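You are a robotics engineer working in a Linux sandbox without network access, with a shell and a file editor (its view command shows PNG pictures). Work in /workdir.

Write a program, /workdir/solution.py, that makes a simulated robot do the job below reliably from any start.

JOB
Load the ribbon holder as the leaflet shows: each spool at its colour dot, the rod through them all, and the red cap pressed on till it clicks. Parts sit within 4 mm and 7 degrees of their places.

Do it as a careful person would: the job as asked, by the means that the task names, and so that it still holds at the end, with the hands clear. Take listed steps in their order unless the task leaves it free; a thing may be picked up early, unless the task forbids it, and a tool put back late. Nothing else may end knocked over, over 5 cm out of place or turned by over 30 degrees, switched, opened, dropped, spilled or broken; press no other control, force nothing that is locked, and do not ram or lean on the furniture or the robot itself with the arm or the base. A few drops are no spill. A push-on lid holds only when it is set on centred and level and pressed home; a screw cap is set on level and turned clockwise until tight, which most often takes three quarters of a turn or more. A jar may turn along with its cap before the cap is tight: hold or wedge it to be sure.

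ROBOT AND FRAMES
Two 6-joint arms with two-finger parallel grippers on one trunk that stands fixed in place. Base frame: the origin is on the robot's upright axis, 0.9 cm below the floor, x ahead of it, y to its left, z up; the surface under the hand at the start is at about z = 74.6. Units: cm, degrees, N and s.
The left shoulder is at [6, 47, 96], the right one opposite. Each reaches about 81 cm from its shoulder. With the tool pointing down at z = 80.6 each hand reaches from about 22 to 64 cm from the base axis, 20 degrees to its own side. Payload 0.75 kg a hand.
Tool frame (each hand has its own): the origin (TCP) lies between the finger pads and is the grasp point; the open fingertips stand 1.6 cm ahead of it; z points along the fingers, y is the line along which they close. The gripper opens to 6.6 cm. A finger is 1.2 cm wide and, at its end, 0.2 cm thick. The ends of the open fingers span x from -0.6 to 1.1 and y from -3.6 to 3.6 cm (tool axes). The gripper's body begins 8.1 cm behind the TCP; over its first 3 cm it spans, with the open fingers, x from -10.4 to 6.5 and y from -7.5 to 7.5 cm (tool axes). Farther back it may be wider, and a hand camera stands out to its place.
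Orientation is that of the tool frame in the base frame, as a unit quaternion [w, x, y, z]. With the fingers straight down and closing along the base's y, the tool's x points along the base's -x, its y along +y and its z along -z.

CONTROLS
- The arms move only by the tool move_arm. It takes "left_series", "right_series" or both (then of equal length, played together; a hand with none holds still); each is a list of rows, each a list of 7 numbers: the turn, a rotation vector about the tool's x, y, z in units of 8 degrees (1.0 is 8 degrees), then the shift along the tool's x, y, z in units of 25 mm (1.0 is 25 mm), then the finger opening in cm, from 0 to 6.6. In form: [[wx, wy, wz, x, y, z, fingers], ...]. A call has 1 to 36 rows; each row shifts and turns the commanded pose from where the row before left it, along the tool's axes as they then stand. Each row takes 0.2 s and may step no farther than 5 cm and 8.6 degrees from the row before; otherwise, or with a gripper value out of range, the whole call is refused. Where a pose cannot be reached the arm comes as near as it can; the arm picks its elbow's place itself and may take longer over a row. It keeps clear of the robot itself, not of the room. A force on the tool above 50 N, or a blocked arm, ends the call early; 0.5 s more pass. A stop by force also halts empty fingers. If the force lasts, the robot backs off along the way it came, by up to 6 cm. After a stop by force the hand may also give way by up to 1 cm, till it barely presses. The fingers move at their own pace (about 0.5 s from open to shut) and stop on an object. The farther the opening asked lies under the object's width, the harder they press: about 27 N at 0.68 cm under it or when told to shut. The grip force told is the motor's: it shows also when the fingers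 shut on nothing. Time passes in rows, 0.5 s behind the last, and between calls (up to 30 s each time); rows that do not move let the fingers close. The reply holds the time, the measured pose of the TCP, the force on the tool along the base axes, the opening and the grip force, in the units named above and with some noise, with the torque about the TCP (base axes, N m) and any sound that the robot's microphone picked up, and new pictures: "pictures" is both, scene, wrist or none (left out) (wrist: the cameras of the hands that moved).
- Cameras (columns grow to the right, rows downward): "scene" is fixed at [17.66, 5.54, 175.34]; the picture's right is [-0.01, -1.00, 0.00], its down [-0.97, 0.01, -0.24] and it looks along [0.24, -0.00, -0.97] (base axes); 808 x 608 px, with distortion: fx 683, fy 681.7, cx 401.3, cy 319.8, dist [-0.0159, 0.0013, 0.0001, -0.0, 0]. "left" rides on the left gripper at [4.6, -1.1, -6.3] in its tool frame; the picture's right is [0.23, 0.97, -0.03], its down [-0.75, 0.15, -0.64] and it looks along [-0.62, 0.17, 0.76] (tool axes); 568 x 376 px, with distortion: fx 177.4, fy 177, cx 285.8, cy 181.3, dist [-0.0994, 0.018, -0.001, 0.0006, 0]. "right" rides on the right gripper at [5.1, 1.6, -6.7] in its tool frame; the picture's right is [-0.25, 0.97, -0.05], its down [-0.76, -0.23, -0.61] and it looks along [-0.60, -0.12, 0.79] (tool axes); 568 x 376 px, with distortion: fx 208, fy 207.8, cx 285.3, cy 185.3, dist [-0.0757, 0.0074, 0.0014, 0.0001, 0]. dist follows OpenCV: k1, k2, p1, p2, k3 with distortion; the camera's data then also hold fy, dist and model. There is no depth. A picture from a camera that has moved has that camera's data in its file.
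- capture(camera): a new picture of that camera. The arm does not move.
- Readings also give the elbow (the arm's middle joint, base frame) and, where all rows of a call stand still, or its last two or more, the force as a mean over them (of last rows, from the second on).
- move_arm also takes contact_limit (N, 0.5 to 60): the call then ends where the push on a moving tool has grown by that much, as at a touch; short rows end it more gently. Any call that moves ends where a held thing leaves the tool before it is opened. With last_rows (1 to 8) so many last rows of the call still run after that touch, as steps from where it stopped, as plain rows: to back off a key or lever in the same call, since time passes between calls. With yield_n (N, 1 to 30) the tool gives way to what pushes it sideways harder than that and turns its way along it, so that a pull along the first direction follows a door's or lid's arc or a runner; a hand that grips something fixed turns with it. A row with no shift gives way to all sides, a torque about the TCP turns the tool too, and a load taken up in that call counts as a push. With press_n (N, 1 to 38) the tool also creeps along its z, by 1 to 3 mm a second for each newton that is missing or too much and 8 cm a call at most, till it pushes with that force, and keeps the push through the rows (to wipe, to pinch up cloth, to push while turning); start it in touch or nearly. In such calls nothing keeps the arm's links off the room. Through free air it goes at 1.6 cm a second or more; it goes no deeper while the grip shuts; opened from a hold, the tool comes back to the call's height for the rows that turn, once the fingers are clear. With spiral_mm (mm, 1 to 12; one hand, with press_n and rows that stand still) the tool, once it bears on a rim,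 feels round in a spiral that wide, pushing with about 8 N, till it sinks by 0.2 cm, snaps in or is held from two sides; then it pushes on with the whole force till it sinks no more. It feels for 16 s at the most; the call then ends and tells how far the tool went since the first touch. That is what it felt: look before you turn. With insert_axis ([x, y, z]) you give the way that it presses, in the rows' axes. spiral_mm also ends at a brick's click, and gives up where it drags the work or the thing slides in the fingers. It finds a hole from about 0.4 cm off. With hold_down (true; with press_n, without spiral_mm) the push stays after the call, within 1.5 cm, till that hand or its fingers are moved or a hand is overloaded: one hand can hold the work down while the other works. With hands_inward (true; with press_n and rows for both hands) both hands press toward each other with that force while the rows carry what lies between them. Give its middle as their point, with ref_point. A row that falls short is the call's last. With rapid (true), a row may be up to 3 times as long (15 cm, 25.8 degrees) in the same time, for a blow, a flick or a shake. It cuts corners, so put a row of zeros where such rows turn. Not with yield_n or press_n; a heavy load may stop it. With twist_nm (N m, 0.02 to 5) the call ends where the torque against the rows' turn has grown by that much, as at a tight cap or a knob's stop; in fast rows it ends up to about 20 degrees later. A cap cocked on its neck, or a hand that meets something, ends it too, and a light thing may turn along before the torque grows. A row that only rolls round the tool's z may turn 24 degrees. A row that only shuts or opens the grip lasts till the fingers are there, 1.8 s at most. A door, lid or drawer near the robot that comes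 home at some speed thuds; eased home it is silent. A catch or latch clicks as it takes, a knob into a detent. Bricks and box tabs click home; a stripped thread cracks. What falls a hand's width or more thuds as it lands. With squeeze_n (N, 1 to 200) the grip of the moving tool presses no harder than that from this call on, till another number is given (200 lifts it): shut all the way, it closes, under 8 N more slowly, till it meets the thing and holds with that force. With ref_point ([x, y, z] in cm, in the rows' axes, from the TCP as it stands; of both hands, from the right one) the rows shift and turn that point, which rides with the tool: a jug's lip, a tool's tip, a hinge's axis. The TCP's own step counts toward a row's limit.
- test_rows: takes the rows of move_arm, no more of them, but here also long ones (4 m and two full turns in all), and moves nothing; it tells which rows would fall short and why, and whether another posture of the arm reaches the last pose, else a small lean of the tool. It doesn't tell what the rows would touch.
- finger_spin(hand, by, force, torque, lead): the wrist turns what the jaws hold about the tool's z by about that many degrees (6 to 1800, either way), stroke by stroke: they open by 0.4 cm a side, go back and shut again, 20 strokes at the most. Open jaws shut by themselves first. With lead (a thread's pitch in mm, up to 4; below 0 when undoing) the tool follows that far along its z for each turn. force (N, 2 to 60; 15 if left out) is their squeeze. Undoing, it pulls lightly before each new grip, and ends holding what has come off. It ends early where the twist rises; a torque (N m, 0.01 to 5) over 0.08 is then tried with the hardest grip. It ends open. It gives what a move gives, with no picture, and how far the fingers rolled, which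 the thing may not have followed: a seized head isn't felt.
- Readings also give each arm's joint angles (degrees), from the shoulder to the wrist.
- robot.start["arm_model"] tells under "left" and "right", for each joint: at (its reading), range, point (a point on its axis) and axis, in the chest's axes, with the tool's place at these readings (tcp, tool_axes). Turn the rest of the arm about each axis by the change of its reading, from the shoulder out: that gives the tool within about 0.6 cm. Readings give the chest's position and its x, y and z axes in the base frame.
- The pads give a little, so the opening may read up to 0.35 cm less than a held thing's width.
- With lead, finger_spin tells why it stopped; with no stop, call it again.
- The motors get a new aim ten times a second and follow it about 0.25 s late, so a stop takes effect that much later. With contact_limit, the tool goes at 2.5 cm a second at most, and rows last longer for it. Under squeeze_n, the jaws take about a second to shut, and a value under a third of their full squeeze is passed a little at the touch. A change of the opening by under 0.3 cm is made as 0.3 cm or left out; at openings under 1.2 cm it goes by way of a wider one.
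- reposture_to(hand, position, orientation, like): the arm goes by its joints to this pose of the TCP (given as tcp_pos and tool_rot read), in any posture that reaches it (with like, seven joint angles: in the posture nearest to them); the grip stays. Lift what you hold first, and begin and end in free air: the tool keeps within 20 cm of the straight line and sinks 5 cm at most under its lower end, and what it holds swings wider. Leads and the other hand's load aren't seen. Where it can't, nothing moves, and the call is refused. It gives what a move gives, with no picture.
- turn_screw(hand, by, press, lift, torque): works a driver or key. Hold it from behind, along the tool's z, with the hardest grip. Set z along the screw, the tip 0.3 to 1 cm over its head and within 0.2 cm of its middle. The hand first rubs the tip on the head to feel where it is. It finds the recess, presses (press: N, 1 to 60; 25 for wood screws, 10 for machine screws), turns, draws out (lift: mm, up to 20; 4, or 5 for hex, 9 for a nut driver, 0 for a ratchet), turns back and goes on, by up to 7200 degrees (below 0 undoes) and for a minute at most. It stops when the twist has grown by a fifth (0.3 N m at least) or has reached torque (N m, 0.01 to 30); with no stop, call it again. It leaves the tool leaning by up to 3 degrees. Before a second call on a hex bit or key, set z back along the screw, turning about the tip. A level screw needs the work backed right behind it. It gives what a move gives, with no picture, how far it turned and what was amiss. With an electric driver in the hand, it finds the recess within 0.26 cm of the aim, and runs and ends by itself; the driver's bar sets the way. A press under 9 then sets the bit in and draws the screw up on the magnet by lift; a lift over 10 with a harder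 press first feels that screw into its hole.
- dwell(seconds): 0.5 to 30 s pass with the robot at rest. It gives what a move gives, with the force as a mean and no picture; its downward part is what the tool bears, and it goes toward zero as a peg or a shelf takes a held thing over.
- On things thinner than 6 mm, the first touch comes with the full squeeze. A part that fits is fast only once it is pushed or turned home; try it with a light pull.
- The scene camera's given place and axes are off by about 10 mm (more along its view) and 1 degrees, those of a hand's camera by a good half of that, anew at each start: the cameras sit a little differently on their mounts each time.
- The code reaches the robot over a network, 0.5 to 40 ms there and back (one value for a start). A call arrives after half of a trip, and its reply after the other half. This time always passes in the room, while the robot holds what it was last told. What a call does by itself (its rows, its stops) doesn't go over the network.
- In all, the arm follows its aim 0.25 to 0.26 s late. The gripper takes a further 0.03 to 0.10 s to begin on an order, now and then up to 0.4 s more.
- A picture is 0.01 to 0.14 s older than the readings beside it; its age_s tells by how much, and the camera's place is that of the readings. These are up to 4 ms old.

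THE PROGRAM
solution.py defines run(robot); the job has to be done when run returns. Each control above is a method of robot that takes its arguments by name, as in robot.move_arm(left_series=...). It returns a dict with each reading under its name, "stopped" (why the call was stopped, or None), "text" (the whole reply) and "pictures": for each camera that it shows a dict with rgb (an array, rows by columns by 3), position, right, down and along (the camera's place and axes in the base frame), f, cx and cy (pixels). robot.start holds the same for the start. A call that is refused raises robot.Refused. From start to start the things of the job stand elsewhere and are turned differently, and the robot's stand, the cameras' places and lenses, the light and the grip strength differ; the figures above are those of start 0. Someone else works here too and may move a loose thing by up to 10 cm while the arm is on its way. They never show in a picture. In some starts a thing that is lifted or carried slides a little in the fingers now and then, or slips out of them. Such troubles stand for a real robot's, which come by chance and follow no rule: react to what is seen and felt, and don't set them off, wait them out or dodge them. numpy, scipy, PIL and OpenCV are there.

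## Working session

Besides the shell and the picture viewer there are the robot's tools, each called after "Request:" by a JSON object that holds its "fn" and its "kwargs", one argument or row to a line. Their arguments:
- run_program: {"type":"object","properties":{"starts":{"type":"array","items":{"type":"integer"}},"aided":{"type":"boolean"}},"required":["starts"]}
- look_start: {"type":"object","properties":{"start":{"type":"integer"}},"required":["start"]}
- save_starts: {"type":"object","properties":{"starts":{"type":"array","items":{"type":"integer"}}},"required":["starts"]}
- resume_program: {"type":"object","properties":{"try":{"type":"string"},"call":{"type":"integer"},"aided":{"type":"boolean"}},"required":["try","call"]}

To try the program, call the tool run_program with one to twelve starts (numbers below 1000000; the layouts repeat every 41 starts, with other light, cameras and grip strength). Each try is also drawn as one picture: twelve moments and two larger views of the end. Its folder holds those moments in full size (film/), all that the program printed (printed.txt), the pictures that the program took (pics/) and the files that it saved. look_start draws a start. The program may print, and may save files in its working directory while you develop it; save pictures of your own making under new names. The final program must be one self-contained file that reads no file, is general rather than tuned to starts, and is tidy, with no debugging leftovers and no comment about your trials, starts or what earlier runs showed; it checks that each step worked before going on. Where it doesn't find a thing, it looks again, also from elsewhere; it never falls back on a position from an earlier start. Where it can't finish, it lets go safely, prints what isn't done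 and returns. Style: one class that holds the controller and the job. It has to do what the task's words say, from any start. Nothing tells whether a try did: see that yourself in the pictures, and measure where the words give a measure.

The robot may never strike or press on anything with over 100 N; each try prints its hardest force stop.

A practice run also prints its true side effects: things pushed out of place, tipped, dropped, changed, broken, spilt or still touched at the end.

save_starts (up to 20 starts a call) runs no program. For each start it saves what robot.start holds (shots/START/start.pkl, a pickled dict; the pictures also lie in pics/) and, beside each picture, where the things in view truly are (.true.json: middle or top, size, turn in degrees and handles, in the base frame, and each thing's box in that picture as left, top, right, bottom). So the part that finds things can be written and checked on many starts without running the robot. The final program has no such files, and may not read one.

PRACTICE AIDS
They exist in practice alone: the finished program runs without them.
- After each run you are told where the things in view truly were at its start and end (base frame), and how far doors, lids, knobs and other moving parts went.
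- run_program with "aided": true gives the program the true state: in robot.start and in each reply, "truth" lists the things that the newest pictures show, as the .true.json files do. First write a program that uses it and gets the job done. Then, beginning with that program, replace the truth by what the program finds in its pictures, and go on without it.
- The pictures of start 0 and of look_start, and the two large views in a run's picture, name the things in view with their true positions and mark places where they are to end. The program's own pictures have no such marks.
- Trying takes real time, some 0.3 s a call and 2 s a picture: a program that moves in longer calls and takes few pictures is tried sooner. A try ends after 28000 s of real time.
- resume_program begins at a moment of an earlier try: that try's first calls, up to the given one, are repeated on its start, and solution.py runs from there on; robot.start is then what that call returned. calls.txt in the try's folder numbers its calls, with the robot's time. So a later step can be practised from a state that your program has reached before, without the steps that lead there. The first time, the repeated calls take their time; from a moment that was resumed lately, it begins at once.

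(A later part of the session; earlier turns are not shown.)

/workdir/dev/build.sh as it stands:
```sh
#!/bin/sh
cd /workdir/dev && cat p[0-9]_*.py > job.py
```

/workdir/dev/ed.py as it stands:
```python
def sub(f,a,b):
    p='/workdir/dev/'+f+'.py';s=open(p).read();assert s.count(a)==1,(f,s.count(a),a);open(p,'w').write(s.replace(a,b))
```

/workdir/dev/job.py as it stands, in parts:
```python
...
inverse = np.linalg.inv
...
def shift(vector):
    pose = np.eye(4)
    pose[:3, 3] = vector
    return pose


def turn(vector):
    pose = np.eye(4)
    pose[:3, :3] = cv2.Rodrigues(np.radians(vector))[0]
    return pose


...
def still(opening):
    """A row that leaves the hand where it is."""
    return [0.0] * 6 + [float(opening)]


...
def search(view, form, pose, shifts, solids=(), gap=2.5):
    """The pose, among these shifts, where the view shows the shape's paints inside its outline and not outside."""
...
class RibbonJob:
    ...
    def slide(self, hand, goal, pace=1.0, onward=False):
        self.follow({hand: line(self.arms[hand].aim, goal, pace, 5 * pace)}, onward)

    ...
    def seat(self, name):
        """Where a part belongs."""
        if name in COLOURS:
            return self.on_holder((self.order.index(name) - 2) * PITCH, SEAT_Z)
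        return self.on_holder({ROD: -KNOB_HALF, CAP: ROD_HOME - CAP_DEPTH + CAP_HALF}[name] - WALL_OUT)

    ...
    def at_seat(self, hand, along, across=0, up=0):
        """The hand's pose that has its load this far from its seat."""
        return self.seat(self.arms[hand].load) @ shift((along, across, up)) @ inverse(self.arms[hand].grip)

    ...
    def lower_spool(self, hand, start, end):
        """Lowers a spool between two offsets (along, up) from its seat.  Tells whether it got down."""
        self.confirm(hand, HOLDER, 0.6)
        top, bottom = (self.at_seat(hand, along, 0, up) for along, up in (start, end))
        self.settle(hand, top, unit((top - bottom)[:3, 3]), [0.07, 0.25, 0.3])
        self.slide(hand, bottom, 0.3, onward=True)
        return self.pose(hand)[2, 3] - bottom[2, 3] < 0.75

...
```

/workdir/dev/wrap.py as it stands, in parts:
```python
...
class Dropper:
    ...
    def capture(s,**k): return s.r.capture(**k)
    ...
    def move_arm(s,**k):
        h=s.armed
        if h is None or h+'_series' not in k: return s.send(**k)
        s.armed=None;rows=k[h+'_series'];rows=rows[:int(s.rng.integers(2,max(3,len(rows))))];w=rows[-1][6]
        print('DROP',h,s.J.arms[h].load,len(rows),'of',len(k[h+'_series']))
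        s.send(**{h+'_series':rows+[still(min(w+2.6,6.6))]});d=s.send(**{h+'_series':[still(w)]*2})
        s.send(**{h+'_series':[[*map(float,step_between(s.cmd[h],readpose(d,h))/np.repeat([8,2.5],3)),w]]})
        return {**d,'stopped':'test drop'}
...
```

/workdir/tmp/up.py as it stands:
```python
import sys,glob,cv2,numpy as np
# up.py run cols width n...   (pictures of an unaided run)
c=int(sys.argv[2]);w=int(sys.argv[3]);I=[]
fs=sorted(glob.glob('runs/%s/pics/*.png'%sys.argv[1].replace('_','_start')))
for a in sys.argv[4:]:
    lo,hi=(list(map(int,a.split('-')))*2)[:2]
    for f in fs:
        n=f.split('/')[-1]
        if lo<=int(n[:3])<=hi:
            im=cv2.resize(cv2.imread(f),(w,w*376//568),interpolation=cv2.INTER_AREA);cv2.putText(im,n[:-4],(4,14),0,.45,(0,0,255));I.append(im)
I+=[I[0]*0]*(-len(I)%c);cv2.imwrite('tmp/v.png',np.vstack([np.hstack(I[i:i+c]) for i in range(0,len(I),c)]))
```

Request:
{"fn": "run_program", "kwargs": {
  "starts": [435,436,437,438,439,440,441]
}}

```text
start 435: the program ran to its end; ended at 746 s after 345 calls; force stops 0; side effects: none; picture: runs/039_start435/film.png
truly, at the start (base frame, cm): ribbon holder middle [50.0, -7.5, 77.4], turned 12.0 degrees; red ribbon spool middle [49.8, -35.1, 75.4], turned -165.0 degrees; black ribbon spool middle [58.9, -27.7, 75.4], turned 173.0 degrees; green ribbon spool middle [35.4, -26.8, 75.4], turned -25.0 degrees; yellow ribbon spool middle [51.6, 25.4, 75.4], turned -26.0 degrees; blue ribbon spool middle [49.5, 13.6, 75.4], turned -172.0 degrees; ribbon rod middle [35.4, 9.1, 76.5], turned 6.0 degrees; rod end cap middle [37.5, -16.2, 76.0], turned 6.0 degrees; blue project board middle [47.4, -6.8, 75.1], turned -84.0 degrees; leaflet middle [74.3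, -4.0, 87.0], turned -84.0 degrees
truly, at the end (base frame, cm): ribbon holder middle [44.1, -2.5, 77.4], turned -90.0 degrees; red ribbon spool middle [44.0, 2.5, 78.4], turned -180.0 degrees; black ribbon spool middle [44.0, 0.0, 78.4], turned -180.0 degrees; green ribbon spool middle [44.1, -2.4, 78.4], turned 0.0 degrees; yellow ribbon spool middle [44.1, -5.0, 78.4], turned 0.0 degrees; blue ribbon spool middle [44.1, -7.5, 78.4], turned 0.0 degrees; ribbon rod middle [44.1, -2.3, 78.4], turned 0.0 degrees; rod end cap middle [44.1, -10.8, 78.4], turned 0.0 degrees
The holder is loaded.

start 436: the program ran to its end; ended at 781 s after 353 calls; force stops 0; side effects: none; picture: runs/039_start436/film.png
truly, at the start (base frame, cm): ribbon holder middle [41.0, -11.8, 74.0], turned 21.0 degrees; red ribbon spool middle [38.9, -44.9, 72.0], turned 14.0 degrees; yellow ribbon spool middle [34.3, -24.8, 72.0], turned 48.0 degrees; blue ribbon spool middle [51.1, -29.3, 72.0], turned -14.0 degrees; green ribbon spool middle [40.0, 22.5, 72.0], turned -79.0 degrees; black ribbon spool middle [48.2, 6.4, 72.0], turned -75.0 degrees; ribbon rod middle [27.2, 5.0, 73.1], turned -173.0 degrees; rod end cap middle [29.6, -19.8, 72.6], turned 7.0 degrees; blue project board middle [39.5, -10.4, 71.7], turned -83.0 degrees; leaflet middle [65.3, -7.3, 83.6], turned -83.0 degrees
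truly, at the end (base frame, cm): ribbon holder middle [37.3, -4.3, 74.0], turned -91.0 degrees; red ribbon spool middle [37.4, 0.6, 75.0], turned -1.0 degrees; yellow ribbon spool middle [37.3, -1.8, 75.0], turned 179.0 degrees; blue ribbon spool middle [37.3, -4.2, 75.0], turned -1.0 degrees; green ribbon spool middle [37.3, -6.7, 75.0], turned -1.0 degrees; black ribbon spool middle [37.2, -9.2, 75.0], turned -1.0 degrees; ribbon rod middle [37.3, -3.9, 75.0], turned 179.0 degrees; rod end cap middle [37.2, -12.2, 75.0], turned 179.0 degrees
The holder is loaded.

start 437: the program ran to its end; ended at 778 s after 346 calls; force stops 0; side effects: none; picture: runs/039_start437/film.png
truly, at the start (base frame, cm): ribbon holder middle [45.7, 1.8, 78.9], turned -91.0 degrees; red ribbon spool middle [35.6, -23.0, 77.1], turned 27.0 degrees; blue ribbon spool middle [30.7, -18.5, 77.1], turned 16.0 degrees; yellow ribbon spool middle [45.3, -15.6, 77.1], turned 55.0 degrees; black ribbon spool middle [54.5, 22.9, 77.1], turned 90.0 degrees; green ribbon spool middle [50.4, 40.5, 77.1], turned -62.0 degrees; ribbon rod middle [36.1, 25.4, 78.1], turned -5.0 degrees; rod end cap middle [33.3, 0.3, 77.6], turned -5.0 degrees; blue project board middle [44.3, 7.5, 76.8], turned -95.0 degrees; leaflet middle [72.1, 5.7, 88.7], turned -96.0 degrees
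truly, at the end (base frame, cm): ribbon holder middle [46.5, 2.1, 78.9], turned -93.0 degrees; red ribbon spool middle [46.7, 7.1, 79.8], turned -3.0 degrees; blue ribbon spool middle [46.6, 4.6, 79.8], turned 177.0 degrees; yellow ribbon spool middle [46.5, 2.1, 79.8], turned 177.0 degrees; black ribbon spool middle [46.4, -0.4, 79.8], turned 177.0 degrees; green ribbon spool middle [46.3, -2.9, 79.8], turned -3.0 degrees; ribbon rod middle [46.5, 2.4, 79.8], turned -3.0 degrees; rod end cap middle [46.2, -6.0, 79.8], turned -3.0 degrees
Trouble: the red spool is not where it was.
The holder is loaded.

start 438: the program ran to its end; ended at 828 s after 369 calls; force stops 0; side effects: none; picture: runs/039_start438/film.png
truly, at the start (base frame, cm): ribbon holder middle [39.2, -3.9, 77.5], turned -178.0 degrees; red ribbon spool middle [46.8, -30.5, 75.4], turned -45.0 degrees; green ribbon spool middle [49.1, 27.3, 75.4], turned 132.0 degrees; blue ribbon spool middle [33.9, -31.7, 75.4], turned -147.0 degrees; yellow ribbon spool middle [52.8, 10.2, 75.4], turned 129.0 degrees; black ribbon spool middle [25.8, -26.3, 75.4], turned -2.0 degrees; ribbon rod middle [33.3, 12.8, 76.5], turned 175.0 degrees; rod end cap middle [30.4, -13.2, 76.0], turned -5.0 degrees; blue project board middle [42.2, -5.7, 75.1], turned -95.0 degrees; leaflet middle [69.2, -8.2, 87.0], turned -95.0 degrees
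truly, at the end (base frame, cm): ribbon holder middle [40.3, -4.1, 77.5], turned -91.0 degrees; red ribbon spool middle [40.4, 1.0, 78.5], turned -1.0 degrees; green ribbon spool middle [40.4, -1.5, 78.5], turned -1.0 degrees; blue ribbon spool middle [40.3, -4.1, 78.5], turned 179.0 degrees; yellow ribbon spool middle [40.3, -6.6, 78.5], turned -1.0 degrees; black ribbon spool middle [40.2, -9.2, 78.5], turned 179.0 degrees; ribbon rod middle [40.3, -3.8, 78.5], turned 179.0 degrees; rod end cap middle [40.1, -12.5, 78.5], turned 179.0 degrees
The holder is loaded.

start 439: the program ran to its end; ended at 845 s after 366 calls; force stops 0; side effects: none; picture: runs/039_start439/film.png
truly, at the start (base frame, cm): ribbon holder middle [47.6, 8.6, 77.8], turned 8.0 degrees; red ribbon spool middle [57.3, -10.6, 75.9], turned -27.0 degrees; yellow ribbon spool middle [48.4, -18.5, 75.9], turned -84.0 degrees; blue ribbon spool middle [47.0, 33.7, 75.9], turned 71.0 degrees; green ribbon spool middle [35.8, -14.3, 75.9], turned -73.0 degrees; black ribbon spool middle [53.1, 19.2, 75.9], turned 39.0 degrees; ribbon rod middle [33.1, 19.4, 77.0], turned -174.0 degrees; rod end cap middle [35.2, -5.7, 76.5], turned 6.0 degrees; blue project board middle [44.8, 3.5, 75.6], turned -84.0 degrees; leaflet middle [72.3, 10.7, 87.6], turned -84.0 degrees
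truly, at the end (base frame, cm): ribbon holder middle [44.1, 2.2, 77.8], turned -89.0 degrees; red ribbon spool middle [44.1, 7.2, 78.8], turned -179.0 degrees; yellow ribbon spool middle [44.1, 4.7, 78.8], turned -179.0 degrees; blue ribbon spool middle [44.1, 2.2, 78.8], turned -179.0 degrees; green ribbon spool middle [44.1, -0.3, 78.8], turned -179.0 degrees; black ribbon spool middle [44.2, -2.7, 78.8], turned -179.0 degrees; ribbon rod middle [44.1, 2.5, 78.8], turned 1.0 degrees; rod end cap middle [44.2, -5.9, 78.8], turned -179.0 degrees
Trouble: the cap is not where it was.
The holder is loaded.

start 440: the program ran to its end; ended at 960 s after 449 calls; force stops 0; side effects: none; picture: runs/039_start440/film.png
truly, at the start (base frame, cm): ribbon holder middle [50.3, 5.2, 77.4], turned -69.0 degrees; red ribbon spool middle [56.4, -14.5, 75.3], turned 26.0 degrees; black ribbon spool middle [54.5, 17.0, 75.3], turned 21.0 degrees; green ribbon spool middle [42.2, -28.1, 75.3], turned 135.0 degrees; yellow ribbon spool middle [51.5, 26.8, 75.3], turned 174.0 degrees; blue ribbon spool middle [38.1, -16.8, 75.3], turned 141.0 degrees; ribbon rod middle [33.8, 15.1, 76.5], turned 2.0 degrees; rod end cap middle [34.3, -9.8, 76.0], turned 2.0 degrees; blue project board middle [44.9, -1.2, 75.1], turned -88.0 degrees; leaflet middle [72.6, 1.2, 87.0], turned -88.0 degrees
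truly, at the end (base frame, cm): ribbon holder middle [44.3, 1.7, 77.4], turned -94.0 degrees; red ribbon spool middle [44.6, 6.5, 78.4], turned -4.0 degrees; black ribbon spool middle [44.5, 4.2, 78.4], turned 176.0 degrees; green ribbon spool middle [44.3, 1.7, 78.4], turned 176.0 degrees; yellow ribbon spool middle [44.1, -0.7, 78.4], turned 176.0 degrees; blue ribbon spool middle [44.0, -3.2, 78.4], turned -4.0 degrees; ribbon rod middle [44.3, 2.1, 78.4], turned -4.0 degrees; rod end cap middle [43.7, -6.2, 78.4], turned -4.0 degrees
Trouble: the blue spool does not go into its slot.
The holder is loaded.

start 441: the program ran to its end; ended at 858 s after 379 calls; force stops 0; side effects: none; picture: runs/039_start441/film.png
truly, at the start (base frame, cm): ribbon holder middle [46.8, -2.2, 82.4], turned 100.0 degrees; red ribbon spool middle [40.7, -30.4, 80.5], turned -40.0 degrees; black ribbon spool middle [35.4, -20.4, 80.5], turned 115.0 degrees; blue ribbon spool middle [60.7, -16.2, 80.5], turned 45.0 degrees; green ribbon spool middle [49.0, 31.3, 80.5], turned 145.0 degrees; yellow ribbon spool middle [61.6, 30.1, 80.5], turned -96.0 degrees; ribbon rod middle [39.1, 20.3, 81.5], turned 0.0 degrees; rod end cap middle [38.4, -5.4, 81.1], turned 0.0 degrees; blue project board middle [49.4, 2.9, 80.2], turned -90.0 degrees
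truly, at the end (base frame, cm): ribbon holder middle [49.5, 0.2, 82.4], turned -88.0 degrees; red ribbon spool middle [49.3, 5.2, 83.4], turned -178.0 degrees; black ribbon spool middle [49.4, 2.7, 83.4], turned 2.0 degrees; blue ribbon spool middle [49.5, 0.1, 83.4], turned 2.0 degrees; green ribbon spool middle [49.6, -2.3, 83.4], turned 2.0 degrees; yellow ribbon spool middle [49.7, -4.8, 83.4], turned 2.0 degrees; ribbon rod middle [49.5, 0.6, 83.4], turned 2.0 degrees; rod end cap middle [49.8, -8.0, 83.4], turned -178.0 degrees
The holder is loaded.
```

```bash
cd /workdir && ls runs/039_start440/pics | grep png | tr '\n' ' ' | sed 's/_left.png/L/g; s/_right.png/R/g; s/_scene.png/S/g'; rm -f tmp/v.png; python3 tmp/up.py 039_440 6 250 125-250
```

```text
000L 000R 000S 001L 002R 005S 007R 010R 015R 020R 022R 025R 027R 030R 035L 039L 041L 044L 046L 049L 052L 057R 061L 064L 066L 072L 085L 089R 092R 097R 103R 105R 111R 123L 126R 129R 133R 139R 141R 146R 153R 155R 161R 166R 168R 174R 180R 182R 187R 193R 195R 199R 206R 216L 220R 222R 226R 232R 234R 239R 245R 248R 253R 264L 267R 269R 273R 279R 281R 286R 296L 298L 300L 303L 309L 311L 316L 326L 328L 330L 334L 339L 341L 346L 354L 356L 358L 362L 373R 375R 399R 406L 410R 413L 415L 418R 421R 423R 427R 438R 442L 444L 447R 449R 451R 455R 465L 467L 471L 474L 497L 
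```

View /workdir/tmp/v.png

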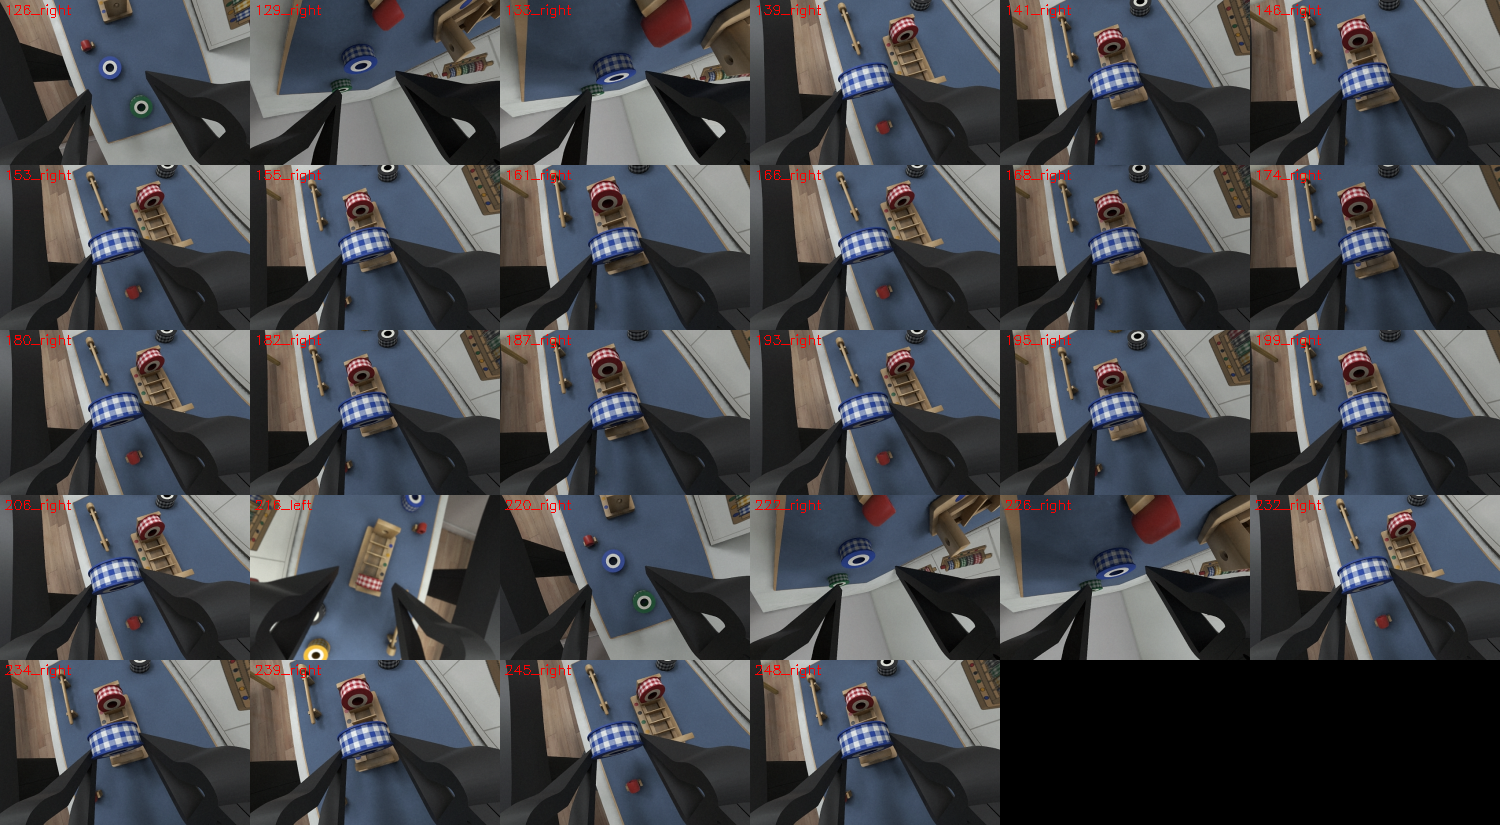

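```bash
cd /workdir && cat tmp/stub.py && cat tmp/ctx.sh && cp tmp/stub.py solution.py
```

```text
import sys; sys.path.insert(0,'/workdir/dev')
import wrap
def run(robot):
    wrap.go(robot)
#!/bin/sh
# ctx.sh run pattern before after [nth]
f=runs/$(echo $1 | sed 's/_/_start/')/log.txt; n=$(grep -n "$2" $f | sed -n "${5:-1}p" | cut -d: -f1); sed -n "$((n-$3)),$((n+$4))p" $f | sed 's/^ *//; s/  */ /g; s/ribbon //; s/\[ /[/g' | cut -c1-200
```

Request:
{"fn": "run_program", "kwargs": {
  "starts": [440],
  "aided": true
}}

```text
start 440: the program ran to its end; ended at 791 s after 355 calls; force stops 0; side effects: none; picture: runs/040_start440/film.png
truly, at the start (base frame, cm): ribbon holder middle [50.3, 5.2, 77.4], turned -69.0 degrees; red ribbon spool middle [56.4, -14.5, 75.3], turned 26.0 degrees; black ribbon spool middle [54.5, 17.0, 75.3], turned 21.0 degrees; green ribbon spool middle [42.2, -28.1, 75.3], turned 135.0 degrees; yellow ribbon spool middle [51.5, 26.8, 75.3], turned 174.0 degrees; blue ribbon spool middle [38.1, -16.8, 75.3], turned 141.0 degrees; ribbon rod middle [33.8, 15.1, 76.5], turned 2.0 degrees; rod end cap middle [34.3, -9.8, 76.0], turned 2.0 degrees; blue project board middle [44.9, -1.2, 75.1], turned -88.0 degrees; leaflet middle [72.6, 1.2, 87.0], turned -88.0 degrees
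truly, at the end (base frame, cm): ribbon holder middle [44.7, 0.3, 77.4], turned -93.0 degrees; red ribbon spool middle [44.9, 5.2, 78.4], turned 177.0 degrees; black ribbon spool middle [44.8, 2.8, 78.4], turned 177.0 degrees; green ribbon spool middle [44.7, 0.4, 78.4], turned 177.0 degrees; yellow ribbon spool middle [44.6, -2.0, 78.4], turned 177.0 degrees; blue ribbon spool middle [44.4, -4.5, 78.4], turned -3.0 degrees; ribbon rod middle [44.7, 0.7, 78.4], turned -3.0 degrees; rod end cap middle [44.3, -7.6, 78.4], turned 177.0 degrees
The holder is loaded.
calls 355 real 818 cpu 48 sim 790.8
```

```bash
cd /workdir && cp tmp/final_037.py solution.py; ls -d runs/*440
```

```text
runs/039_start440
runs/040_start440
```

```bash
cd /workdir && grep -n -i "gauge\|try_slot\|lower" runs/040_start440/log.txt | sed 's/  */ /g; s/ribbon //; s/\[ /[/g' | cut -c1-190 | head -40; sh tmp/ctx.sh 040_440 gauge 0 45 3
```

```text
197: [77] gauge(right)
207: gauge -> 45.25
208: [79] try_slot(right,0)
211: [80] lower_spool(right,[0.5 5.8],[0.5 3.7])
217: lower_spool -> True
218: [85] lower_spool(right,[0.4 2.7],[-0.6 0.1])
224: lower_spool -> True
226: try_slot -> True
259: [108] gauge(right)
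269: gauge -> 45.47
270: [110] try_slot(right,0)
273: [111] lower_spool(right,[-0.5 5.8],[-0.5 3.7])
279: lower_spool -> True
280: [116] lower_spool(right,[-0.4 2.7],[0.6 0.1])
286: lower_spool -> True
288: try_slot -> True
321: [139] gauge(right)
331: gauge -> 44.97
332: [141] try_slot(right,0)
335: [142] lower_spool(right,[0.12 5.8 ],[0.12 3.7 ])
341: lower_spool -> True
342: [146] lower_spool(right,[0.12 1.7 ],[0.12 0.1 ])
348: lower_spool -> True
350: try_slot -> True
383: [166] gauge(left)
393: gauge -> 45.05
394: [168] try_slot(left,0)
397: [169] lower_spool(left,[-0.12 5.8 ],[-0.12 3.7 ])
404: lower_spool -> True
405: [173] lower_spool(left,[-0.12 1.7 ],[-0.12 0.1 ])
412: lower_spool -> True
414: try_slot -> True
446: [194] gauge(left)
456: gauge -> 44.92
457: [196] try_slot(left,0)
460: [197] lower_spool(left,[-0.12 5.8 ],[-0.12 3.7 ])
465: lower_spool -> True
466: [200] lower_spool(left,[-0.12 1.7 ],[-0.12 0.1 ])
473: lower_spool -> True
475: try_slot -> True
[108] gauge(right)
~[109] blue spool [38.3, -16.5, 75.3] -> [34.9, -3.7, 85.3] yaw -10.0 tilt 91
[108] travel(right,[35.4 -4.9 85.57]) ..109 miss [-0.02 0.19 0.14] [0.15 0.77 0.36] F [1.3, 1.3, 3.3]
fit 67 c110 x 55 0.90 at [35.4 -3.46 85.43] ax -90.8/-1.1 d [0. 0.17 0.57 0.03 0.01 0.08] 
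fit 68 c110 x 56 0.92 at [35.4 -3.46 85.42] ax -90.8/-1.0 d [0. 5.08 0.58 -0.08 0.01 0.12] 
fit 69 c110 x 36 0.67 at [35.36 -3.25 85.25] ax -90.8/-4.7 d [0. -1.19 0.59 0.04 -0.03 0.02] 
fit 70 c110 x 58 0.92 at [35.4 -3.46 85.42] ax -90.8/-0.9 d [0. 9.98 0.58 -0.27 0.01 -0.01] 
fit 71 c110 x 44 0.86 at [35.37 -3.09 85.06] ax -91.9/-6.4 d [0. -4.53 -0.51 0.2 -0.03 0.2 ] 
fit 72 c110 x 18 0.17 at [35.44 -3.92 85.79] ax -90.7/12.6 d [0. 2.5 0.61 -0.01 0.06 0.03] 
fit 73 c110 x 20 0.49 at [35.43 -2.72 84.81] ax -91.0/-12.5 d [0. -4.44 0.43 0.15 0.03 -0.27] 
gauge -> 45.47
[110] try_slot(right,0)
~[111] blue spool [34.9, -3.8, 85.3] -> [43.6, -4.0, 84.1] yaw -2.0 tilt 90
[110] travel(right,[44.38 -4.64 85.09]) ..111 miss [-0.31 -0.29 -0.62] [0.77 -0.58 0.22] F [-6.2, -4.6, 2.7]
[111] lower_spool(right,[-0.5 5.8],[-0.5 3.7])
fit 74 c112 holder 145 0.95 at [44.62 0.91 74.48] ax -91.6/0.0 d [0.08 -0.2 -0.41 0.05 0.08 0.06] err [0.42 0.31 0.12] true yaw -92.0 tilt 0
~[113] blue spool [43.6, -4.0, 84.1] -> [44.0, -3.7, 84.3] yaw -8.0 tilt 91
[112] settle(right,[44.41 -4.66 84.47],[-0. 0. 1.],.) ..115 miss [0.23 0.17 0.28] [-0.37 0.21 -0.19] F [0.8, 0.8, 2.4]
~[116] blue spool [44.2, -3.5, 84.4] -> [44.1, -3.7, 82.1] yaw -6.0 tilt 91
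[115] slide(right,[44.42 -4.66 82.37],0.30) ..116 miss [0.08 0.06 0.06] [-0.36 0.04 -0.06] F [0.1, 0.1, 3.4]
lower_spool -> True
[116] lower_spool(right,[-0.4 2.7],[0.6 0.1])
fit 75 c117 holder 151 0.86 at [44.63 0.88 74.45] ax -91.8/-0.9 d [0.06 0.98 -0.17 0.02 0.02 -0.03] err [0.43 0.28 0.09] true yaw -92.0 tilt 0
~[118] blue spool [44.1, -3.7, 82.1] -> [44.0, -3.7, 81.0] yaw -13.0 tilt 92
[117] settle(right,[44.4 -4.9 81.24],[0.01 0.34 0.94],.) ..119 miss [-0.05 0.05 0.02] [-0.18 0.06 -0.24] F [1.4, 2.5, 3.3]
~[120] blue spool [43.9, -3.9, 80.9] -> [43.8, -4.3, 78.9] yaw -13.0 tilt 92
[119] slide(right,[44.38 -5.85 78.62],0.30) ..120 miss [-0.13 0.64 0.65] [-0.07 0.6 -0.5 ] F [2.2, 3.2, 7.0]
lower_spool -> True
[120] relax(right)
try_slot -> True
[121] release(right)
~[122] blue spool [43.8, -4.3, 78.9] -> [44.0, -4.3, 78.4] yaw -3.0 tilt 90
[121] open_to(right,6.60,0.31) -> 6.61
[122] slide(right,[44.18 -6.68 83.63]) ..123 miss [-0.14 -0.02 0.06] [-0.12 0.18 0.04] F [6.6, 5.7, -4.3]
[123] missing()
[123] find(holder)
[123] inspect(holder,[44.63 0.88 74.45],20)
[123] look_at(left,[44.63 0.88 76.65],20)
[123] travel(left,[46.47 5.92 87.32]) ..125 miss [0.13 0.01 0.12] [-0.16 -0.2 0.19] F [-8.1, 7.5, 0.6]
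fit 76 c126 holder 204 0.91 at [44.5 0.99 74.43] ax -91.5/-0.7 d [-0.05 -0.27 0.29 -0.11 -0.13 -0.01] err [0.3 0.39 0.07] true yaw -92.0 tilt 0
inspect -> .
find -> .
missing -> [1, 4, 3, 'rod', 'cap']
[126] seat_spool(1)
[126] find(1)
[126] inspect(1,[43.02 -26.88 75.7 ],20)
```

Request:
{"fn": "save_starts", "kwargs": {
  "starts": [440]
}}

```text
shots/440: start.pkl, pics/000_scene.true.json, pics/000_right.true.json, pics/000_left.true.json
```

```bash
cd /workdir && cat > tmp/tz.py <<'EOF'
import re,glob,numpy as np
num=lambda s:list(map(float,re.findall(r'-?\d+\.?\d*',s)))
R=[]
for f in sorted(glob.glob('runs/0[2-4]*/log.txt')+glob.glob('runs/01[2-9]*/log.txt')):
    L=open(f).read().split('\n')
    for i,l in enumerate(L):
        m=re.search(r'lower_spool\((\w+),\[(.*?)\],\[(.*?)\]',l)
        if not m: continue
        a,b=num(m[2]),num(m[3])
        if b[1]>1: continue
        j=next((k for k in range(i+1,min(i+30,len(L))) if 'lower_spool ->' in L[k]),None)
        if not j: continue
        s=[x for x in L[i:j] if 'slide(' in x and 'miss' in x];t=[x for x in L[i:j] if '~' in x and 'spool' in x and '->' in x]
        h=[x for x in L[i:j] if 'holder' in x and 'err' in x]
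        if not(s and t and h): continue
        miss=num(s[-1].split('miss')[1]);z=num(t[-1].split('->')[1])
        foot=num(h[0].split(' at ')[1])[2]-num(h[0].split('err')[1])[2]
        R.append((f[5:17],m[1],a[1]>2,b[0],'True' in L[j],miss[2],round(z[2]-foot-3.85,2),miss[1],miss[0],z[-1]))
for end in (True,False):
    G=[r for r in R if r[2]==end]
    print('end' if end else 'inner',len(G),'z miss of those truly <0.85 above the seat',np.percentile([r[5] for r in G if r[6]<.85],[5,50,90,97,99,100]).round(2))
    for r in sorted(G,key=lambda r:r[5]):
        if r[5]>.6 or r[6]>.7: print('  ',*r)
EOF
python3 tmp/tz.py | head -120
```

```text
end 48 z miss of those truly <0.85 above the seat [0.07 0.2  0.42 0.6  0.75 0.83]
   033_start249 right True 0.6 True 0.43 0.74 0.45 -0.24 91.0
   040_start440 right True 0.6 True 0.65 0.69 0.64 -0.13 92.0
   027_start243 right True 0.57 False 0.83 0.11 0.45 0.1 90.0
   030_start106 right True 0.4 False 1.12 1.19 0.56 0.03 92.0
   027_start243 right True 0.1 False 1.13 1.32 0.45 0.11 91.0
   027_start19/ left True -0.35 False 1.14 1.21 -0.55 0.04 91.0
   027_start243 left True -0.27 False 1.15 1.32 -0.51 0.19 91.0
   027_start243 right True 0.35 False 1.16 1.31 0.49 0.22 92.0
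inner 78 z miss of those truly <0.85 above the seat [-0.01  0.12  0.27  0.33  0.45  0.57]
   030_start106 left False -0.34 False 1.02 1.09 -0.51 0.12 81.0
   030_start248 right False 0.3 False 1.05 1.29 0.23 0.05 86.0
   027_start19/ right False -0.21 False 1.06 1.11 0.14 0.16 91.0
   027_start244 right False 0.42 False 1.08 1.28 0.41 0.25 85.0
   027_start243 right False -0.13 False 1.09 1.32 0.1 0.34 92.0
   027_start33/ left False -0.42 False 1.09 1.39 -0.47 0.16 85.0
   030_start247 right False 0.52 False 1.1 1.14 0.12 0.26 91.0
   027_start19/ right False 0.42 False 1.11 1.11 0.17 0.16 88.0
   027_start244 left False 0.21 False 1.12 1.38 -0.23 0.2 91.0
   030_start247 right False 0.34 False 1.14 1.14 0.1 0.1 91.0
   030_start247 left False -0.27 False 1.14 1.14 -0.12 0.11 91.0
   027_start243 right False -0.13 False 1.16 1.42 0.41 0.22 90.0
   027_start244 right False -0.13 False 1.16 1.38 0.43 0.27 91.0
   030_start248 right False 0.42 False 1.16 1.4 0.14 0.14 88.0
   027_start243 left False 0.21 False 1.18 1.62 -0.25 0.11 90.0
```

```bash
cd /workdir && cat runs/039_start440/pics/146_right.json | head -c 700; echo; sed -n 118,150p runs/039_start440/calls.txt | tr '\n' ';'
```

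```text
{"position": [45.3, -5.1, 91.37], "right": [0.942, -0.2855, -0.1766], "down": [-0.3182, -0.9269, -0.1988], "along": [-0.1069, 0.2435, -0.964], "f": 201.7, "cx": 274.8, "cy": 188.1, "fy": 201.1, "dist": [-0.1119, 0.0289, -0.0001, -0.0004, 0], "model": "radial", "age_s": 0.028}
118 300.4 s move_arm;119 302.2 s move_arm;120 304.7 s move_arm;121 305.4 s move_arm;122 307.9 s move_arm;123 308.7 s move_arm;124 311.3 s move_arm;125 312.0 s move_arm;126 313.9 s move_arm;127 315.6 s move_arm;128 317.3 s move_arm;129 319.3 s move_arm;130 320.0 s move_arm;131 321.9 s move_arm;132 324.4 s move_arm;133 325.2 s move_arm;134 327.7 s move_arm;135 328.4 s move_arm;136 331.0 s move_arm;137 331.7 s move_arm;138 333.6 s move_arm;139 335.4 s move_arm;140 337.1 s move_arm;141 339.0 s move_arm;142 339.7 s move_arm;143 341.6 s move_arm;144 343.4 s move_arm;145 345.9 s move_arm;146 346.8 s move_arm;147 349.4 s move_arm;148 350.1 s move_arm;149 352.5 s move_arm;150 353.2 s move_arm;
```

```bash
cd /workdir && cat > solution.py <<'EOF'
def run(robot):
    def show(r):
        print(r['right_tcp_pos'], r['right_wrist_force'], [(t['name'], t['centre'], t['tilt']) for t in r['truth'] if t['name'][:4] in ('blue', 'red ', 'ribb')])
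    show(robot.capture(camera='right'))
    show(robot.move_arm(right_series=[[0] * 6 + [o] for o in (4.3, 4.6, 4.9, 5.2, 5.5, 5.9, 6.3, 6.6, 6.6)], pictures='wrist'))
EOF
```

```text
(no output)
```

Request:
{"fn": "resume_program", "kwargs": {
  "try": "039_start440",
  "call": 120,
  "aided": true
}}

```text
start 440: the program crashed; ended at 305 s after 1 calls; force stops 0; side effects: rib blue is still touched; picture: runs/042_start440/film.png
truly, at the start (base frame, cm): ribbon holder middle [50.3, 5.2, 77.4], turned -69.0 degrees; red ribbon spool middle [56.4, -14.5, 75.3], turned 26.0 degrees; black ribbon spool middle [54.5, 17.0, 75.3], turned 21.0 degrees; green ribbon spool middle [42.2, -28.1, 75.3], turned 135.0 degrees; yellow ribbon spool middle [51.5, 26.8, 75.3], turned 174.0 degrees; blue ribbon spool middle [38.1, -16.8, 75.3], turned 141.0 degrees; ribbon rod middle [33.8, 15.1, 76.5], turned 2.0 degrees; rod end cap middle [34.3, -9.8, 76.0], turned 2.0 degrees; blue project board middle [44.9, -1.2, 75.1], turned -88.0 degrees; leaflet middle [72.6, 1.2, 87.0], turned -88.0 degrees
truly, at the end (base frame, cm): ribbon holder middle [44.1, 2.0, 77.4], turned -92.0 degrees; red ribbon spool middle [44.3, 6.8, 78.4], turned -2.0 degrees; black ribbon spool middle [54.5, 17.0, 75.3], turned 21.0 degrees; green ribbon spool middle [42.2, -28.1, 75.3], turned 135.0 degrees; yellow ribbon spool middle [51.5, 26.8, 75.3], turned 174.0 degrees; blue ribbon spool middle [43.8, -2.9, 79.4], turned -20.0 degrees; ribbon rod middle [33.8, 15.1, 76.5], turned 2.0 degrees; rod end cap middle [34.3, -9.8, 76.0], turned 2.0 degrees; blue project board middle [44.9, -1.2, 75.1], turned -88.0 degrees; leaflet middle [72.6, 1.2, 87.0],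 turned -88.0 degrees
Traceback (most recent call last):
  File "solution.py", line 4, in run
    show(robot.capture(camera='right'))
    ~~~~^^^^^^^^^^^^^^^^^^^^^^^^^^^^^^^
  File "solution.py", line 3, in show
    print(r['right_tcp_pos'], r['right_wrist_force'], [(t['name'], t['centre'], t['tilt']) for t in r['truth'] if t['name'][:4] in ('blue', 'red ', 'ribb')])
          ~^^^^^^^^^^^^^^^^^
KeyError: 'right_tcp_pos'
```

```bash
cd /workdir && cp tmp/final_037.py solution.py
```

```text
(no output)
```

```bash
cd /workdir && cat > solution.py <<'EOF'
import sys; sys.path.insert(0, '/workdir/dev')
from job import *
def run(robot):
    def show(r):
        print(r['right_tcp_pos'], r['right_wrist_force'], r['right_gripper_width'], [(t['name'][:8], t['centre'], t['tilt']) for t in r['truth'] if t['name'][:6] in ('blue r', 'ribbon')])
        return r
    r = show(robot.move_arm(right_series=[still(3.9)], pictures='wrist'))
    R = Rotation.from_quat(np.roll(r['right_tool_rot'], -1)).as_matrix()
    for _ in range(5):
        show(robot.move_arm(right_series=[[0, 0, 0, *map(float, R.T @ (0.2 * Y) / 2.5), 3.9]], pictures='wrist'))
    show(robot.move_arm(right_series=[still(o) for o in (4.3, 4.6, 4.9, 5.2, 5.5, 5.9, 6.3, 6.6, 6.6)], pictures='wrist'))
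EOF
```

```text
(no output)
```

Request:
{"fn": "resume_program", "kwargs": {
  "try": "039_start440",
  "call": 120,
  "aided": true
}}

```text
start 440: the program ran to its end; ended at 312 s after 7 calls; force stops 0; side effects: the hand isn't clear of rib holder; picture: runs/043_start440/film.png
truly, at the start (base frame, cm): ribbon holder middle [50.3, 5.2, 77.4], turned -69.0 degrees; red ribbon spool middle [56.4, -14.5, 75.3], turned 26.0 degrees; black ribbon spool middle [54.5, 17.0, 75.3], turned 21.0 degrees; green ribbon spool middle [42.2, -28.1, 75.3], turned 135.0 degrees; yellow ribbon spool middle [51.5, 26.8, 75.3], turned 174.0 degrees; blue ribbon spool middle [38.1, -16.8, 75.3], turned 141.0 degrees; ribbon rod middle [33.8, 15.1, 76.5], turned 2.0 degrees; rod end cap middle [34.3, -9.8, 76.0], turned 2.0 degrees; blue project board middle [44.9, -1.2, 75.1], turned -88.0 degrees; leaflet middle [72.6, 1.2, 87.0], turned -88.0 degrees
truly, at the end (base frame, cm): ribbon holder middle [44.2, 2.0, 77.4], turned -92.0 degrees; red ribbon spool middle [44.4, 6.8, 78.4], turned -2.0 degrees; black ribbon spool middle [54.5, 17.0, 75.3], turned 21.0 degrees; green ribbon spool middle [42.2, -28.1, 75.3], turned 135.0 degrees; yellow ribbon spool middle [51.5, 26.8, 75.3], turned 174.0 degrees; blue ribbon spool middle [44.0, -2.8, 78.4], turned -3.0 degrees; ribbon rod middle [33.8, 15.1, 76.5], turned 2.0 degrees; rod end cap middle [34.3, -9.8, 76.0], turned 2.0 degrees; blue project board middle [44.9, -1.2, 75.1], turned -88.0 degrees; leaflet middle [72.6, 1.2, 87.0], turned -88.0 degrees
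[44.13, -3.94, 80.37] [-2.0, -0.3, 12.4] 5.21 [('ribbon h', [44.1, 2.0, 77.4], 0), ('blue rib', [43.8, -2.9, 79.4], 92), ('ribbon r', [33.8, 15.1, 76.5], 90)]
[44.14, -3.94, 80.36] [-4.4, -2.0, 12.7] 5.21 [('ribbon h', [44.2, 2.0, 77.4], 0), ('blue rib', [43.8, -2.9, 79.4], 92), ('ribbon r', [33.8, 15.1, 76.5], 90)]
[44.16, -3.93, 80.34] [-9.9, -8.6, 15.6] 5.21 [('ribbon h', [44.2, 2.0, 77.4], 0), ('blue rib', [43.8, -2.9, 79.4], 92), ('ribbon r', [33.8, 15.1, 76.5], 90)]
[44.17, -3.92, 80.31] [-9.8, -9.1, 15.8] 5.21 [('ribbon h', [44.2, 2.0, 77.4], 0), ('blue rib', [43.8, -2.9, 79.4], 92), ('ribbon r', [33.8, 15.1, 76.5], 90)]
[44.19, -3.93, 79.42] [-5.4, -3.6, 7.2] 5.21 [('ribbon h', [44.2, 2.0, 77.4], 0), ('blue rib', [43.9, -2.9, 78.5], 91), ('ribbon r', [33.8, 15.1, 76.5], 90)]
[44.36, -3.93, 79.32] [-8.2, -7.1, 7.2] 5.21 [('ribbon h', [44.2, 2.0, 77.4], 0), ('blue rib', [44.0, -2.9, 78.4], 91), ('ribbon r', [33.8, 15.1, 76.5], 90)]
[44.34, -4.11, 78.73] [-3.6, -2.7, 1.5] 6.57 [('ribbon h', [44.2, 2.0, 77.4], 0), ('blue rib', [44.0, -2.8, 78.4], 90), ('ribbon r', [33.8, 15.1, 76.5], 90)]
```

```bash
cd /workdir && cp tmp/final_037.py solution.py
```

```text
(no output)
```

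```bash
cd /workdir && cat >> tmp/tz.py <<'EOF'
from collections import Counter
print('----')
for hand in ('left','right'):
  for sg in (1,-1):
    G=[r for r in R if r[2] and r[1]==hand and np.sign(r[3])==sg]
    print(hand,'slot',4 if sg>0 else 0,sorted(Counter(r[-1] for r in G).items()),{t:round(float(np.mean([r[5] for r in G if r[-1]==t])),2) for t in sorted(set(r[-1] for r in G))})
  print(hand,'inner',sorted(Counter(r[-1] for r in R if not r[2] and r[1]==hand and r[4]).items()))
EOF
python3 tmp/tz.py | sed -n '/----/,$p'; cat tmp/stub_bias.py; grep -n "lower_spool\|at_seat" dev/*.py | grep -v "^dev/job.py" | cut -c1-170
```

```text
----
left slot 4 [(90.0, 6), (94.0, 1)] {90.0: 0.1, 94.0: 0.27}
left slot 0 [(90.0, 4), (91.0, 8)] {90.0: 0.2, 91.0: 0.52}
left inner [(86.0, 1), (90.0, 17), (91.0, 5)]
right slot 4 [(89.0, 1), (90.0, 6), (91.0, 8), (92.0, 3)] {89.0: 0.47, 90.0: 0.3, 91.0: 0.43, 92.0: 0.98}
right slot 0 [(90.0, 11)] {90.0: 0.13}
right inner [(88.0, 2), (89.0, 2), (90.0, 30), (91.0, 6)]
import sys; sys.path.insert(0,'/workdir/dev')
import wrap
from wrap import *
def main(J):
    n=int(os.getcwd().split('start')[-1]);ts=J.try_slot;rng=np.random.default_rng(n);B={}
    def t(hand,nudge):
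        s=J.order.index(J.arms[hand].load)
        b=0 if n in(260,261) else B.setdefault(s,rng.choice([-.38,-.3,.25,.33]));print('Trouble BIAS',s,hand,b,nudge)
        return ts(hand,nudge+b)
    J.try_slot=t
    J.run()
def run(robot):
    wrap.go(robot,main)
dev/p9_job.py:26:    def at_seat(self, hand, along, across=0, up=0):
dev/p9_job.py:69:        self.travel(hand, self.at_seat(hand, 0, -9, 7))
dev/p9_job.py:84:    def lower_spool(self, hand, start, end):
dev/p9_job.py:87:        top, bottom = (self.at_seat(hand, along, 0, up) for along, up in (start, end))
dev/p9_job.py:103:        self.travel(hand, self.at_seat(hand, stops[0, 0], 0, 6.5))
dev/p9_job.py:104:        down = self.lower_spool(hand, *stops[:2]) and self.lower_spool(hand, *stops[2:])
dev/p9_job.py:153:        self.travel(hand, self.at_seat(hand, contact - 4.5 * side))
dev/p9_job.py:154:        self.settle(hand, self.at_seat(hand, contact - 3 * side), -side * self.poses[HOLDER][:3, 0], 0.12)
dev/p9_job.py:156:        self.settle(hand, self.at_seat(hand, contact - 0.8 * side), -side * self.poses[HOLDER][:3, 0], [0.2, 0.07, 0.07], 5)
dev/p9_job.py:194:        self.slide('left', self.at_seat('left', -ROD_HOME - 3), 0.5)
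dev/p9_job.py:212:            self.follow({'left': [knob], 'right': line(self.arms['right'].aim, self.at_seat('right', along), 0.16, 2)}, onward=True)
dev/p9_job.py:218:            self.learn_lag('right', self.at_seat('right', self.ahead('right')), most=12)
dev/p9_job.py:236:            self.slide('right', self.at_seat('right', CAP_DEPTH + 2))
dev/wrap.py:49:QUIET={'reading','corrected','pose','width','rows','follow','learn_lag','hand_balls','clearance','room','solids','lifted','route','viewpoint','middle','on_
```

```bash
cd /workdir && python3 - <<'EOF'
import sys;sys.path.insert(0,'/workdir/dev')
from ed import sub
sub('p9_job','''    def at_seat(self, hand, along, across=0, up=0):
        """The hand's pose that has its load this far from its seat."""
        return self.seat(self.arms[hand].load) @ shift((along, across, up)) @ inverse(self.arms[hand].grip)
''','''    def at_seat(self, hand, along, across=0, up=0, slant=0):
        """The hand's pose that has its load this far from its seat."""
        return self.seat(self.arms[hand].load) @ shift((along, across, up)) @ turn(slant * Y) @ inverse(self.arms[hand].grip)
''')
sub('p9_job','def lower_spool(self, hand, start, end):','def lower_spool(self, hand, start, end, slant=0):')
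sub('p9_job','(self.at_seat(hand, along, 0, up) for','(self.at_seat(hand, along, 0, up, slant) for')
sub('p9_job','self.lower_spool(hand, *stops[2:])','self.lower_spool(hand, *stops[2:], 1.8 * inward)')
sub('p9_job','An end spool is drawn against its wall.  The others are aimed a little short, as the wrist gives way forward at a touch.',
 'An end spool is drawn against its wall, foot first.  The others are aimed a little short, as the wrist gives way\n        forward at a touch.')
EOF
sh dev/build.sh && cp tmp/stub.py solution.py
```

```text
(no output)
```

Request:
{"fn": "run_program", "kwargs": {
  "starts": [440,243,249,420],
  "aided": true
}}

```text
start 440: the program ran to its end; ended at 750 s after 344 calls; force stops 0; side effects: none; picture: runs/044_start440/film.png
truly, at the start (base frame, cm): ribbon holder middle [50.3, 5.2, 77.4], turned -69.0 degrees; red ribbon spool middle [56.4, -14.5, 75.3], turned 26.0 degrees; black ribbon spool middle [54.5, 17.0, 75.3], turned 21.0 degrees; green ribbon spool middle [42.2, -28.1, 75.3], turned 135.0 degrees; yellow ribbon spool middle [51.5, 26.8, 75.3], turned 174.0 degrees; blue ribbon spool middle [38.1, -16.8, 75.3], turned 141.0 degrees; ribbon rod middle [33.8, 15.1, 76.5], turned 2.0 degrees; rod end cap middle [34.3, -9.8, 76.0], turned 2.0 degrees; blue project board middle [44.9, -1.2, 75.1], turned -88.0 degrees; leaflet middle [72.6, 1.2, 87.0], turned -88.0 degrees
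truly, at the end (base frame, cm): ribbon holder middle [44.3, 1.5, 77.4], turned -94.0 degrees; red ribbon spool middle [44.7, 6.3, 78.4], turned -4.0 degrees; black ribbon spool middle [44.5, 3.9, 78.4], turned 176.0 degrees; green ribbon spool middle [44.3, 1.5, 78.4], turned -4.0 degrees; yellow ribbon spool middle [44.1, -1.0, 78.4], turned 176.0 degrees; blue ribbon spool middle [44.0, -3.4, 78.4], turned -4.0 degrees; ribbon rod middle [44.4, 1.8, 78.4], turned -4.0 degrees; rod end cap middle [43.7, -6.4, 78.4], turned 175.0 degrees
The holder is loaded.
calls 344 real 665 cpu 46 sim 750.0

start 243: the program ran to its end; ended at 803 s after 368 calls; force stops 0; side effects: none; picture: runs/044_start243/film.png
truly, at the start (base frame, cm): ribbon holder middle [42.0, -10.9, 73.9], turned -118.0 degrees; red ribbon spool middle [47.1, 21.0, 72.0], turned -37.0 degrees; green ribbon spool middle [55.1, 5.9, 72.0], turned -68.0 degrees; yellow ribbon spool middle [48.7, -21.5, 72.0], turned -36.0 degrees; black ribbon spool middle [27.0, -27.9, 72.0], turned 48.0 degrees; blue ribbon spool middle [34.7, -35.6, 72.0], turned 81.0 degrees; ribbon rod middle [33.6, 12.0, 73.1], turned -2.0 degrees; rod end cap middle [32.1, -13.3, 72.6], turned -2.0 degrees; blue project board middle [43.2, -5.5, 71.7], turned -92.0 degrees; leaflet middle [72.0, -8.4, 83.6], turned -94.0 degrees
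truly, at the end (base frame, cm): ribbon holder middle [39.2, -3.7, 73.9], turned -89.0 degrees; red ribbon spool middle [39.1, 1.2, 74.9], turned 1.0 degrees; green ribbon spool middle [39.1, -1.2, 74.9], turned 1.0 degrees; yellow ribbon spool middle [39.2, -3.7, 74.9], turned -179.0 degrees; black ribbon spool middle [39.3, -6.1, 74.9], turned -179.0 degrees; blue ribbon spool middle [39.3, -8.6, 74.9], turned 1.0 degrees; ribbon rod middle [39.2, -3.4, 74.9], turned 1.0 degrees
Trouble: stopped in row 6 (right hand): the held thing left the tool; the commanded pose is now the measured one.
The holder is loaded.
calls 368 real 744 cpu 51 sim 803.0

start 249: the program ran to its end; ended at 821 s after 356 calls; force stops 0; side effects: none; picture: runs/044_start249/film.png
truly, at the start (base frame, cm): ribbon holder middle [48.7, -2.3, 72.1], turned 101.0 degrees; red ribbon spool middle [59.5, 19.8, 70.1], turned -62.0 degrees; yellow ribbon spool middle [54.6, -30.9, 70.1], turned 77.0 degrees; blue ribbon spool middle [55.4, 31.8, 69.9], turned -160.0 degrees; green ribbon spool middle [45.3, -24.2, 70.1], turned 180.0 degrees; black ribbon spool middle [61.6, -13.6, 70.1], turned -44.0 degrees; ribbon rod middle [40.4, 12.0, 71.2], turned 3.0 degrees; rod end cap middle [41.0, -12.6, 70.7], turned 3.0 degrees; blue project board middle [51.6, -4.1, 69.8], turned -87.0 degrees
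truly, at the end (base frame, cm): ribbon holder middle [48.3, 0.0, 72.1], turned -91.0 degrees; red ribbon spool middle [48.3, 4.8, 73.1], turned -1.0 degrees; yellow ribbon spool middle [48.3, 2.5, 73.1], turned -1.0 degrees; blue ribbon spool middle [48.2, 0.0, 73.1], turned 179.0 degrees; green ribbon spool middle [48.2, -2.4, 73.1], turned 179.0 degrees; black ribbon spool middle [48.2, -4.8, 73.1], turned 179.0 degrees; ribbon rod middle [48.3, 0.4, 73.1], turned -1.0 degrees; rod end cap middle [48.1, -7.9, 73.1], turned -1.0 degrees
The holder is loaded.
calls 356 real 734 cpu 58 sim 820.6

start 420: the program ran to its end; ended at 874 s after 393 calls; force stops 0; side effects: none; picture: runs/044_start420/film.png
truly, at the start (base frame, cm): ribbon holder middle [42.2, -24.3, 75.8], turned -89.0 degrees; red ribbon spool middle [44.8, -36.6, 73.9], turned 61.0 degrees; black ribbon spool middle [51.6, 6.4, 73.9], turned 125.0 degrees; green ribbon spool middle [31.3, -57.4, 73.4], turned -178.0 degrees; yellow ribbon spool middle [45.8, -2.0, 73.9], turned -60.0 degrees; blue ribbon spool middle [27.9, -46.4, 73.9], turned 139.0 degrees; ribbon rod middle [33.6, -1.0, 74.9], turned 173.0 degrees; rod end cap middle [29.9, -26.3, 74.4], turned -7.0 degrees; blue project board middle [41.3, -19.3, 73.6], turned -97.0 degrees; leaflet middle [68.3, -22.6, 85.6], turned -97.0 degrees
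truly, at the end (base frame, cm): ribbon holder middle [42.1, -4.1, 75.8], turned -91.0 degrees; red ribbon spool middle [42.2, 0.9, 76.7], turned -1.0 degrees; black ribbon spool middle [42.2, -1.6, 76.7], turned -1.0 degrees; green ribbon spool middle [42.1, -4.1, 76.7], turned 179.0 degrees; yellow ribbon spool middle [42.1, -6.6, 76.7], turned -1.0 degrees; blue ribbon spool middle [42.0, -9.1, 76.7], turned 179.0 degrees; ribbon rod middle [42.1, -3.9, 76.7], turned -1.0 degrees; rod end cap middle [41.9, -12.4, 76.7], turned -1.0 degrees; blue project board middle [41.3, -19.3, 73.6], turned -97.0 degrees
The holder is loaded.
calls 393 real 775 cpu 52 sim 874.0
```

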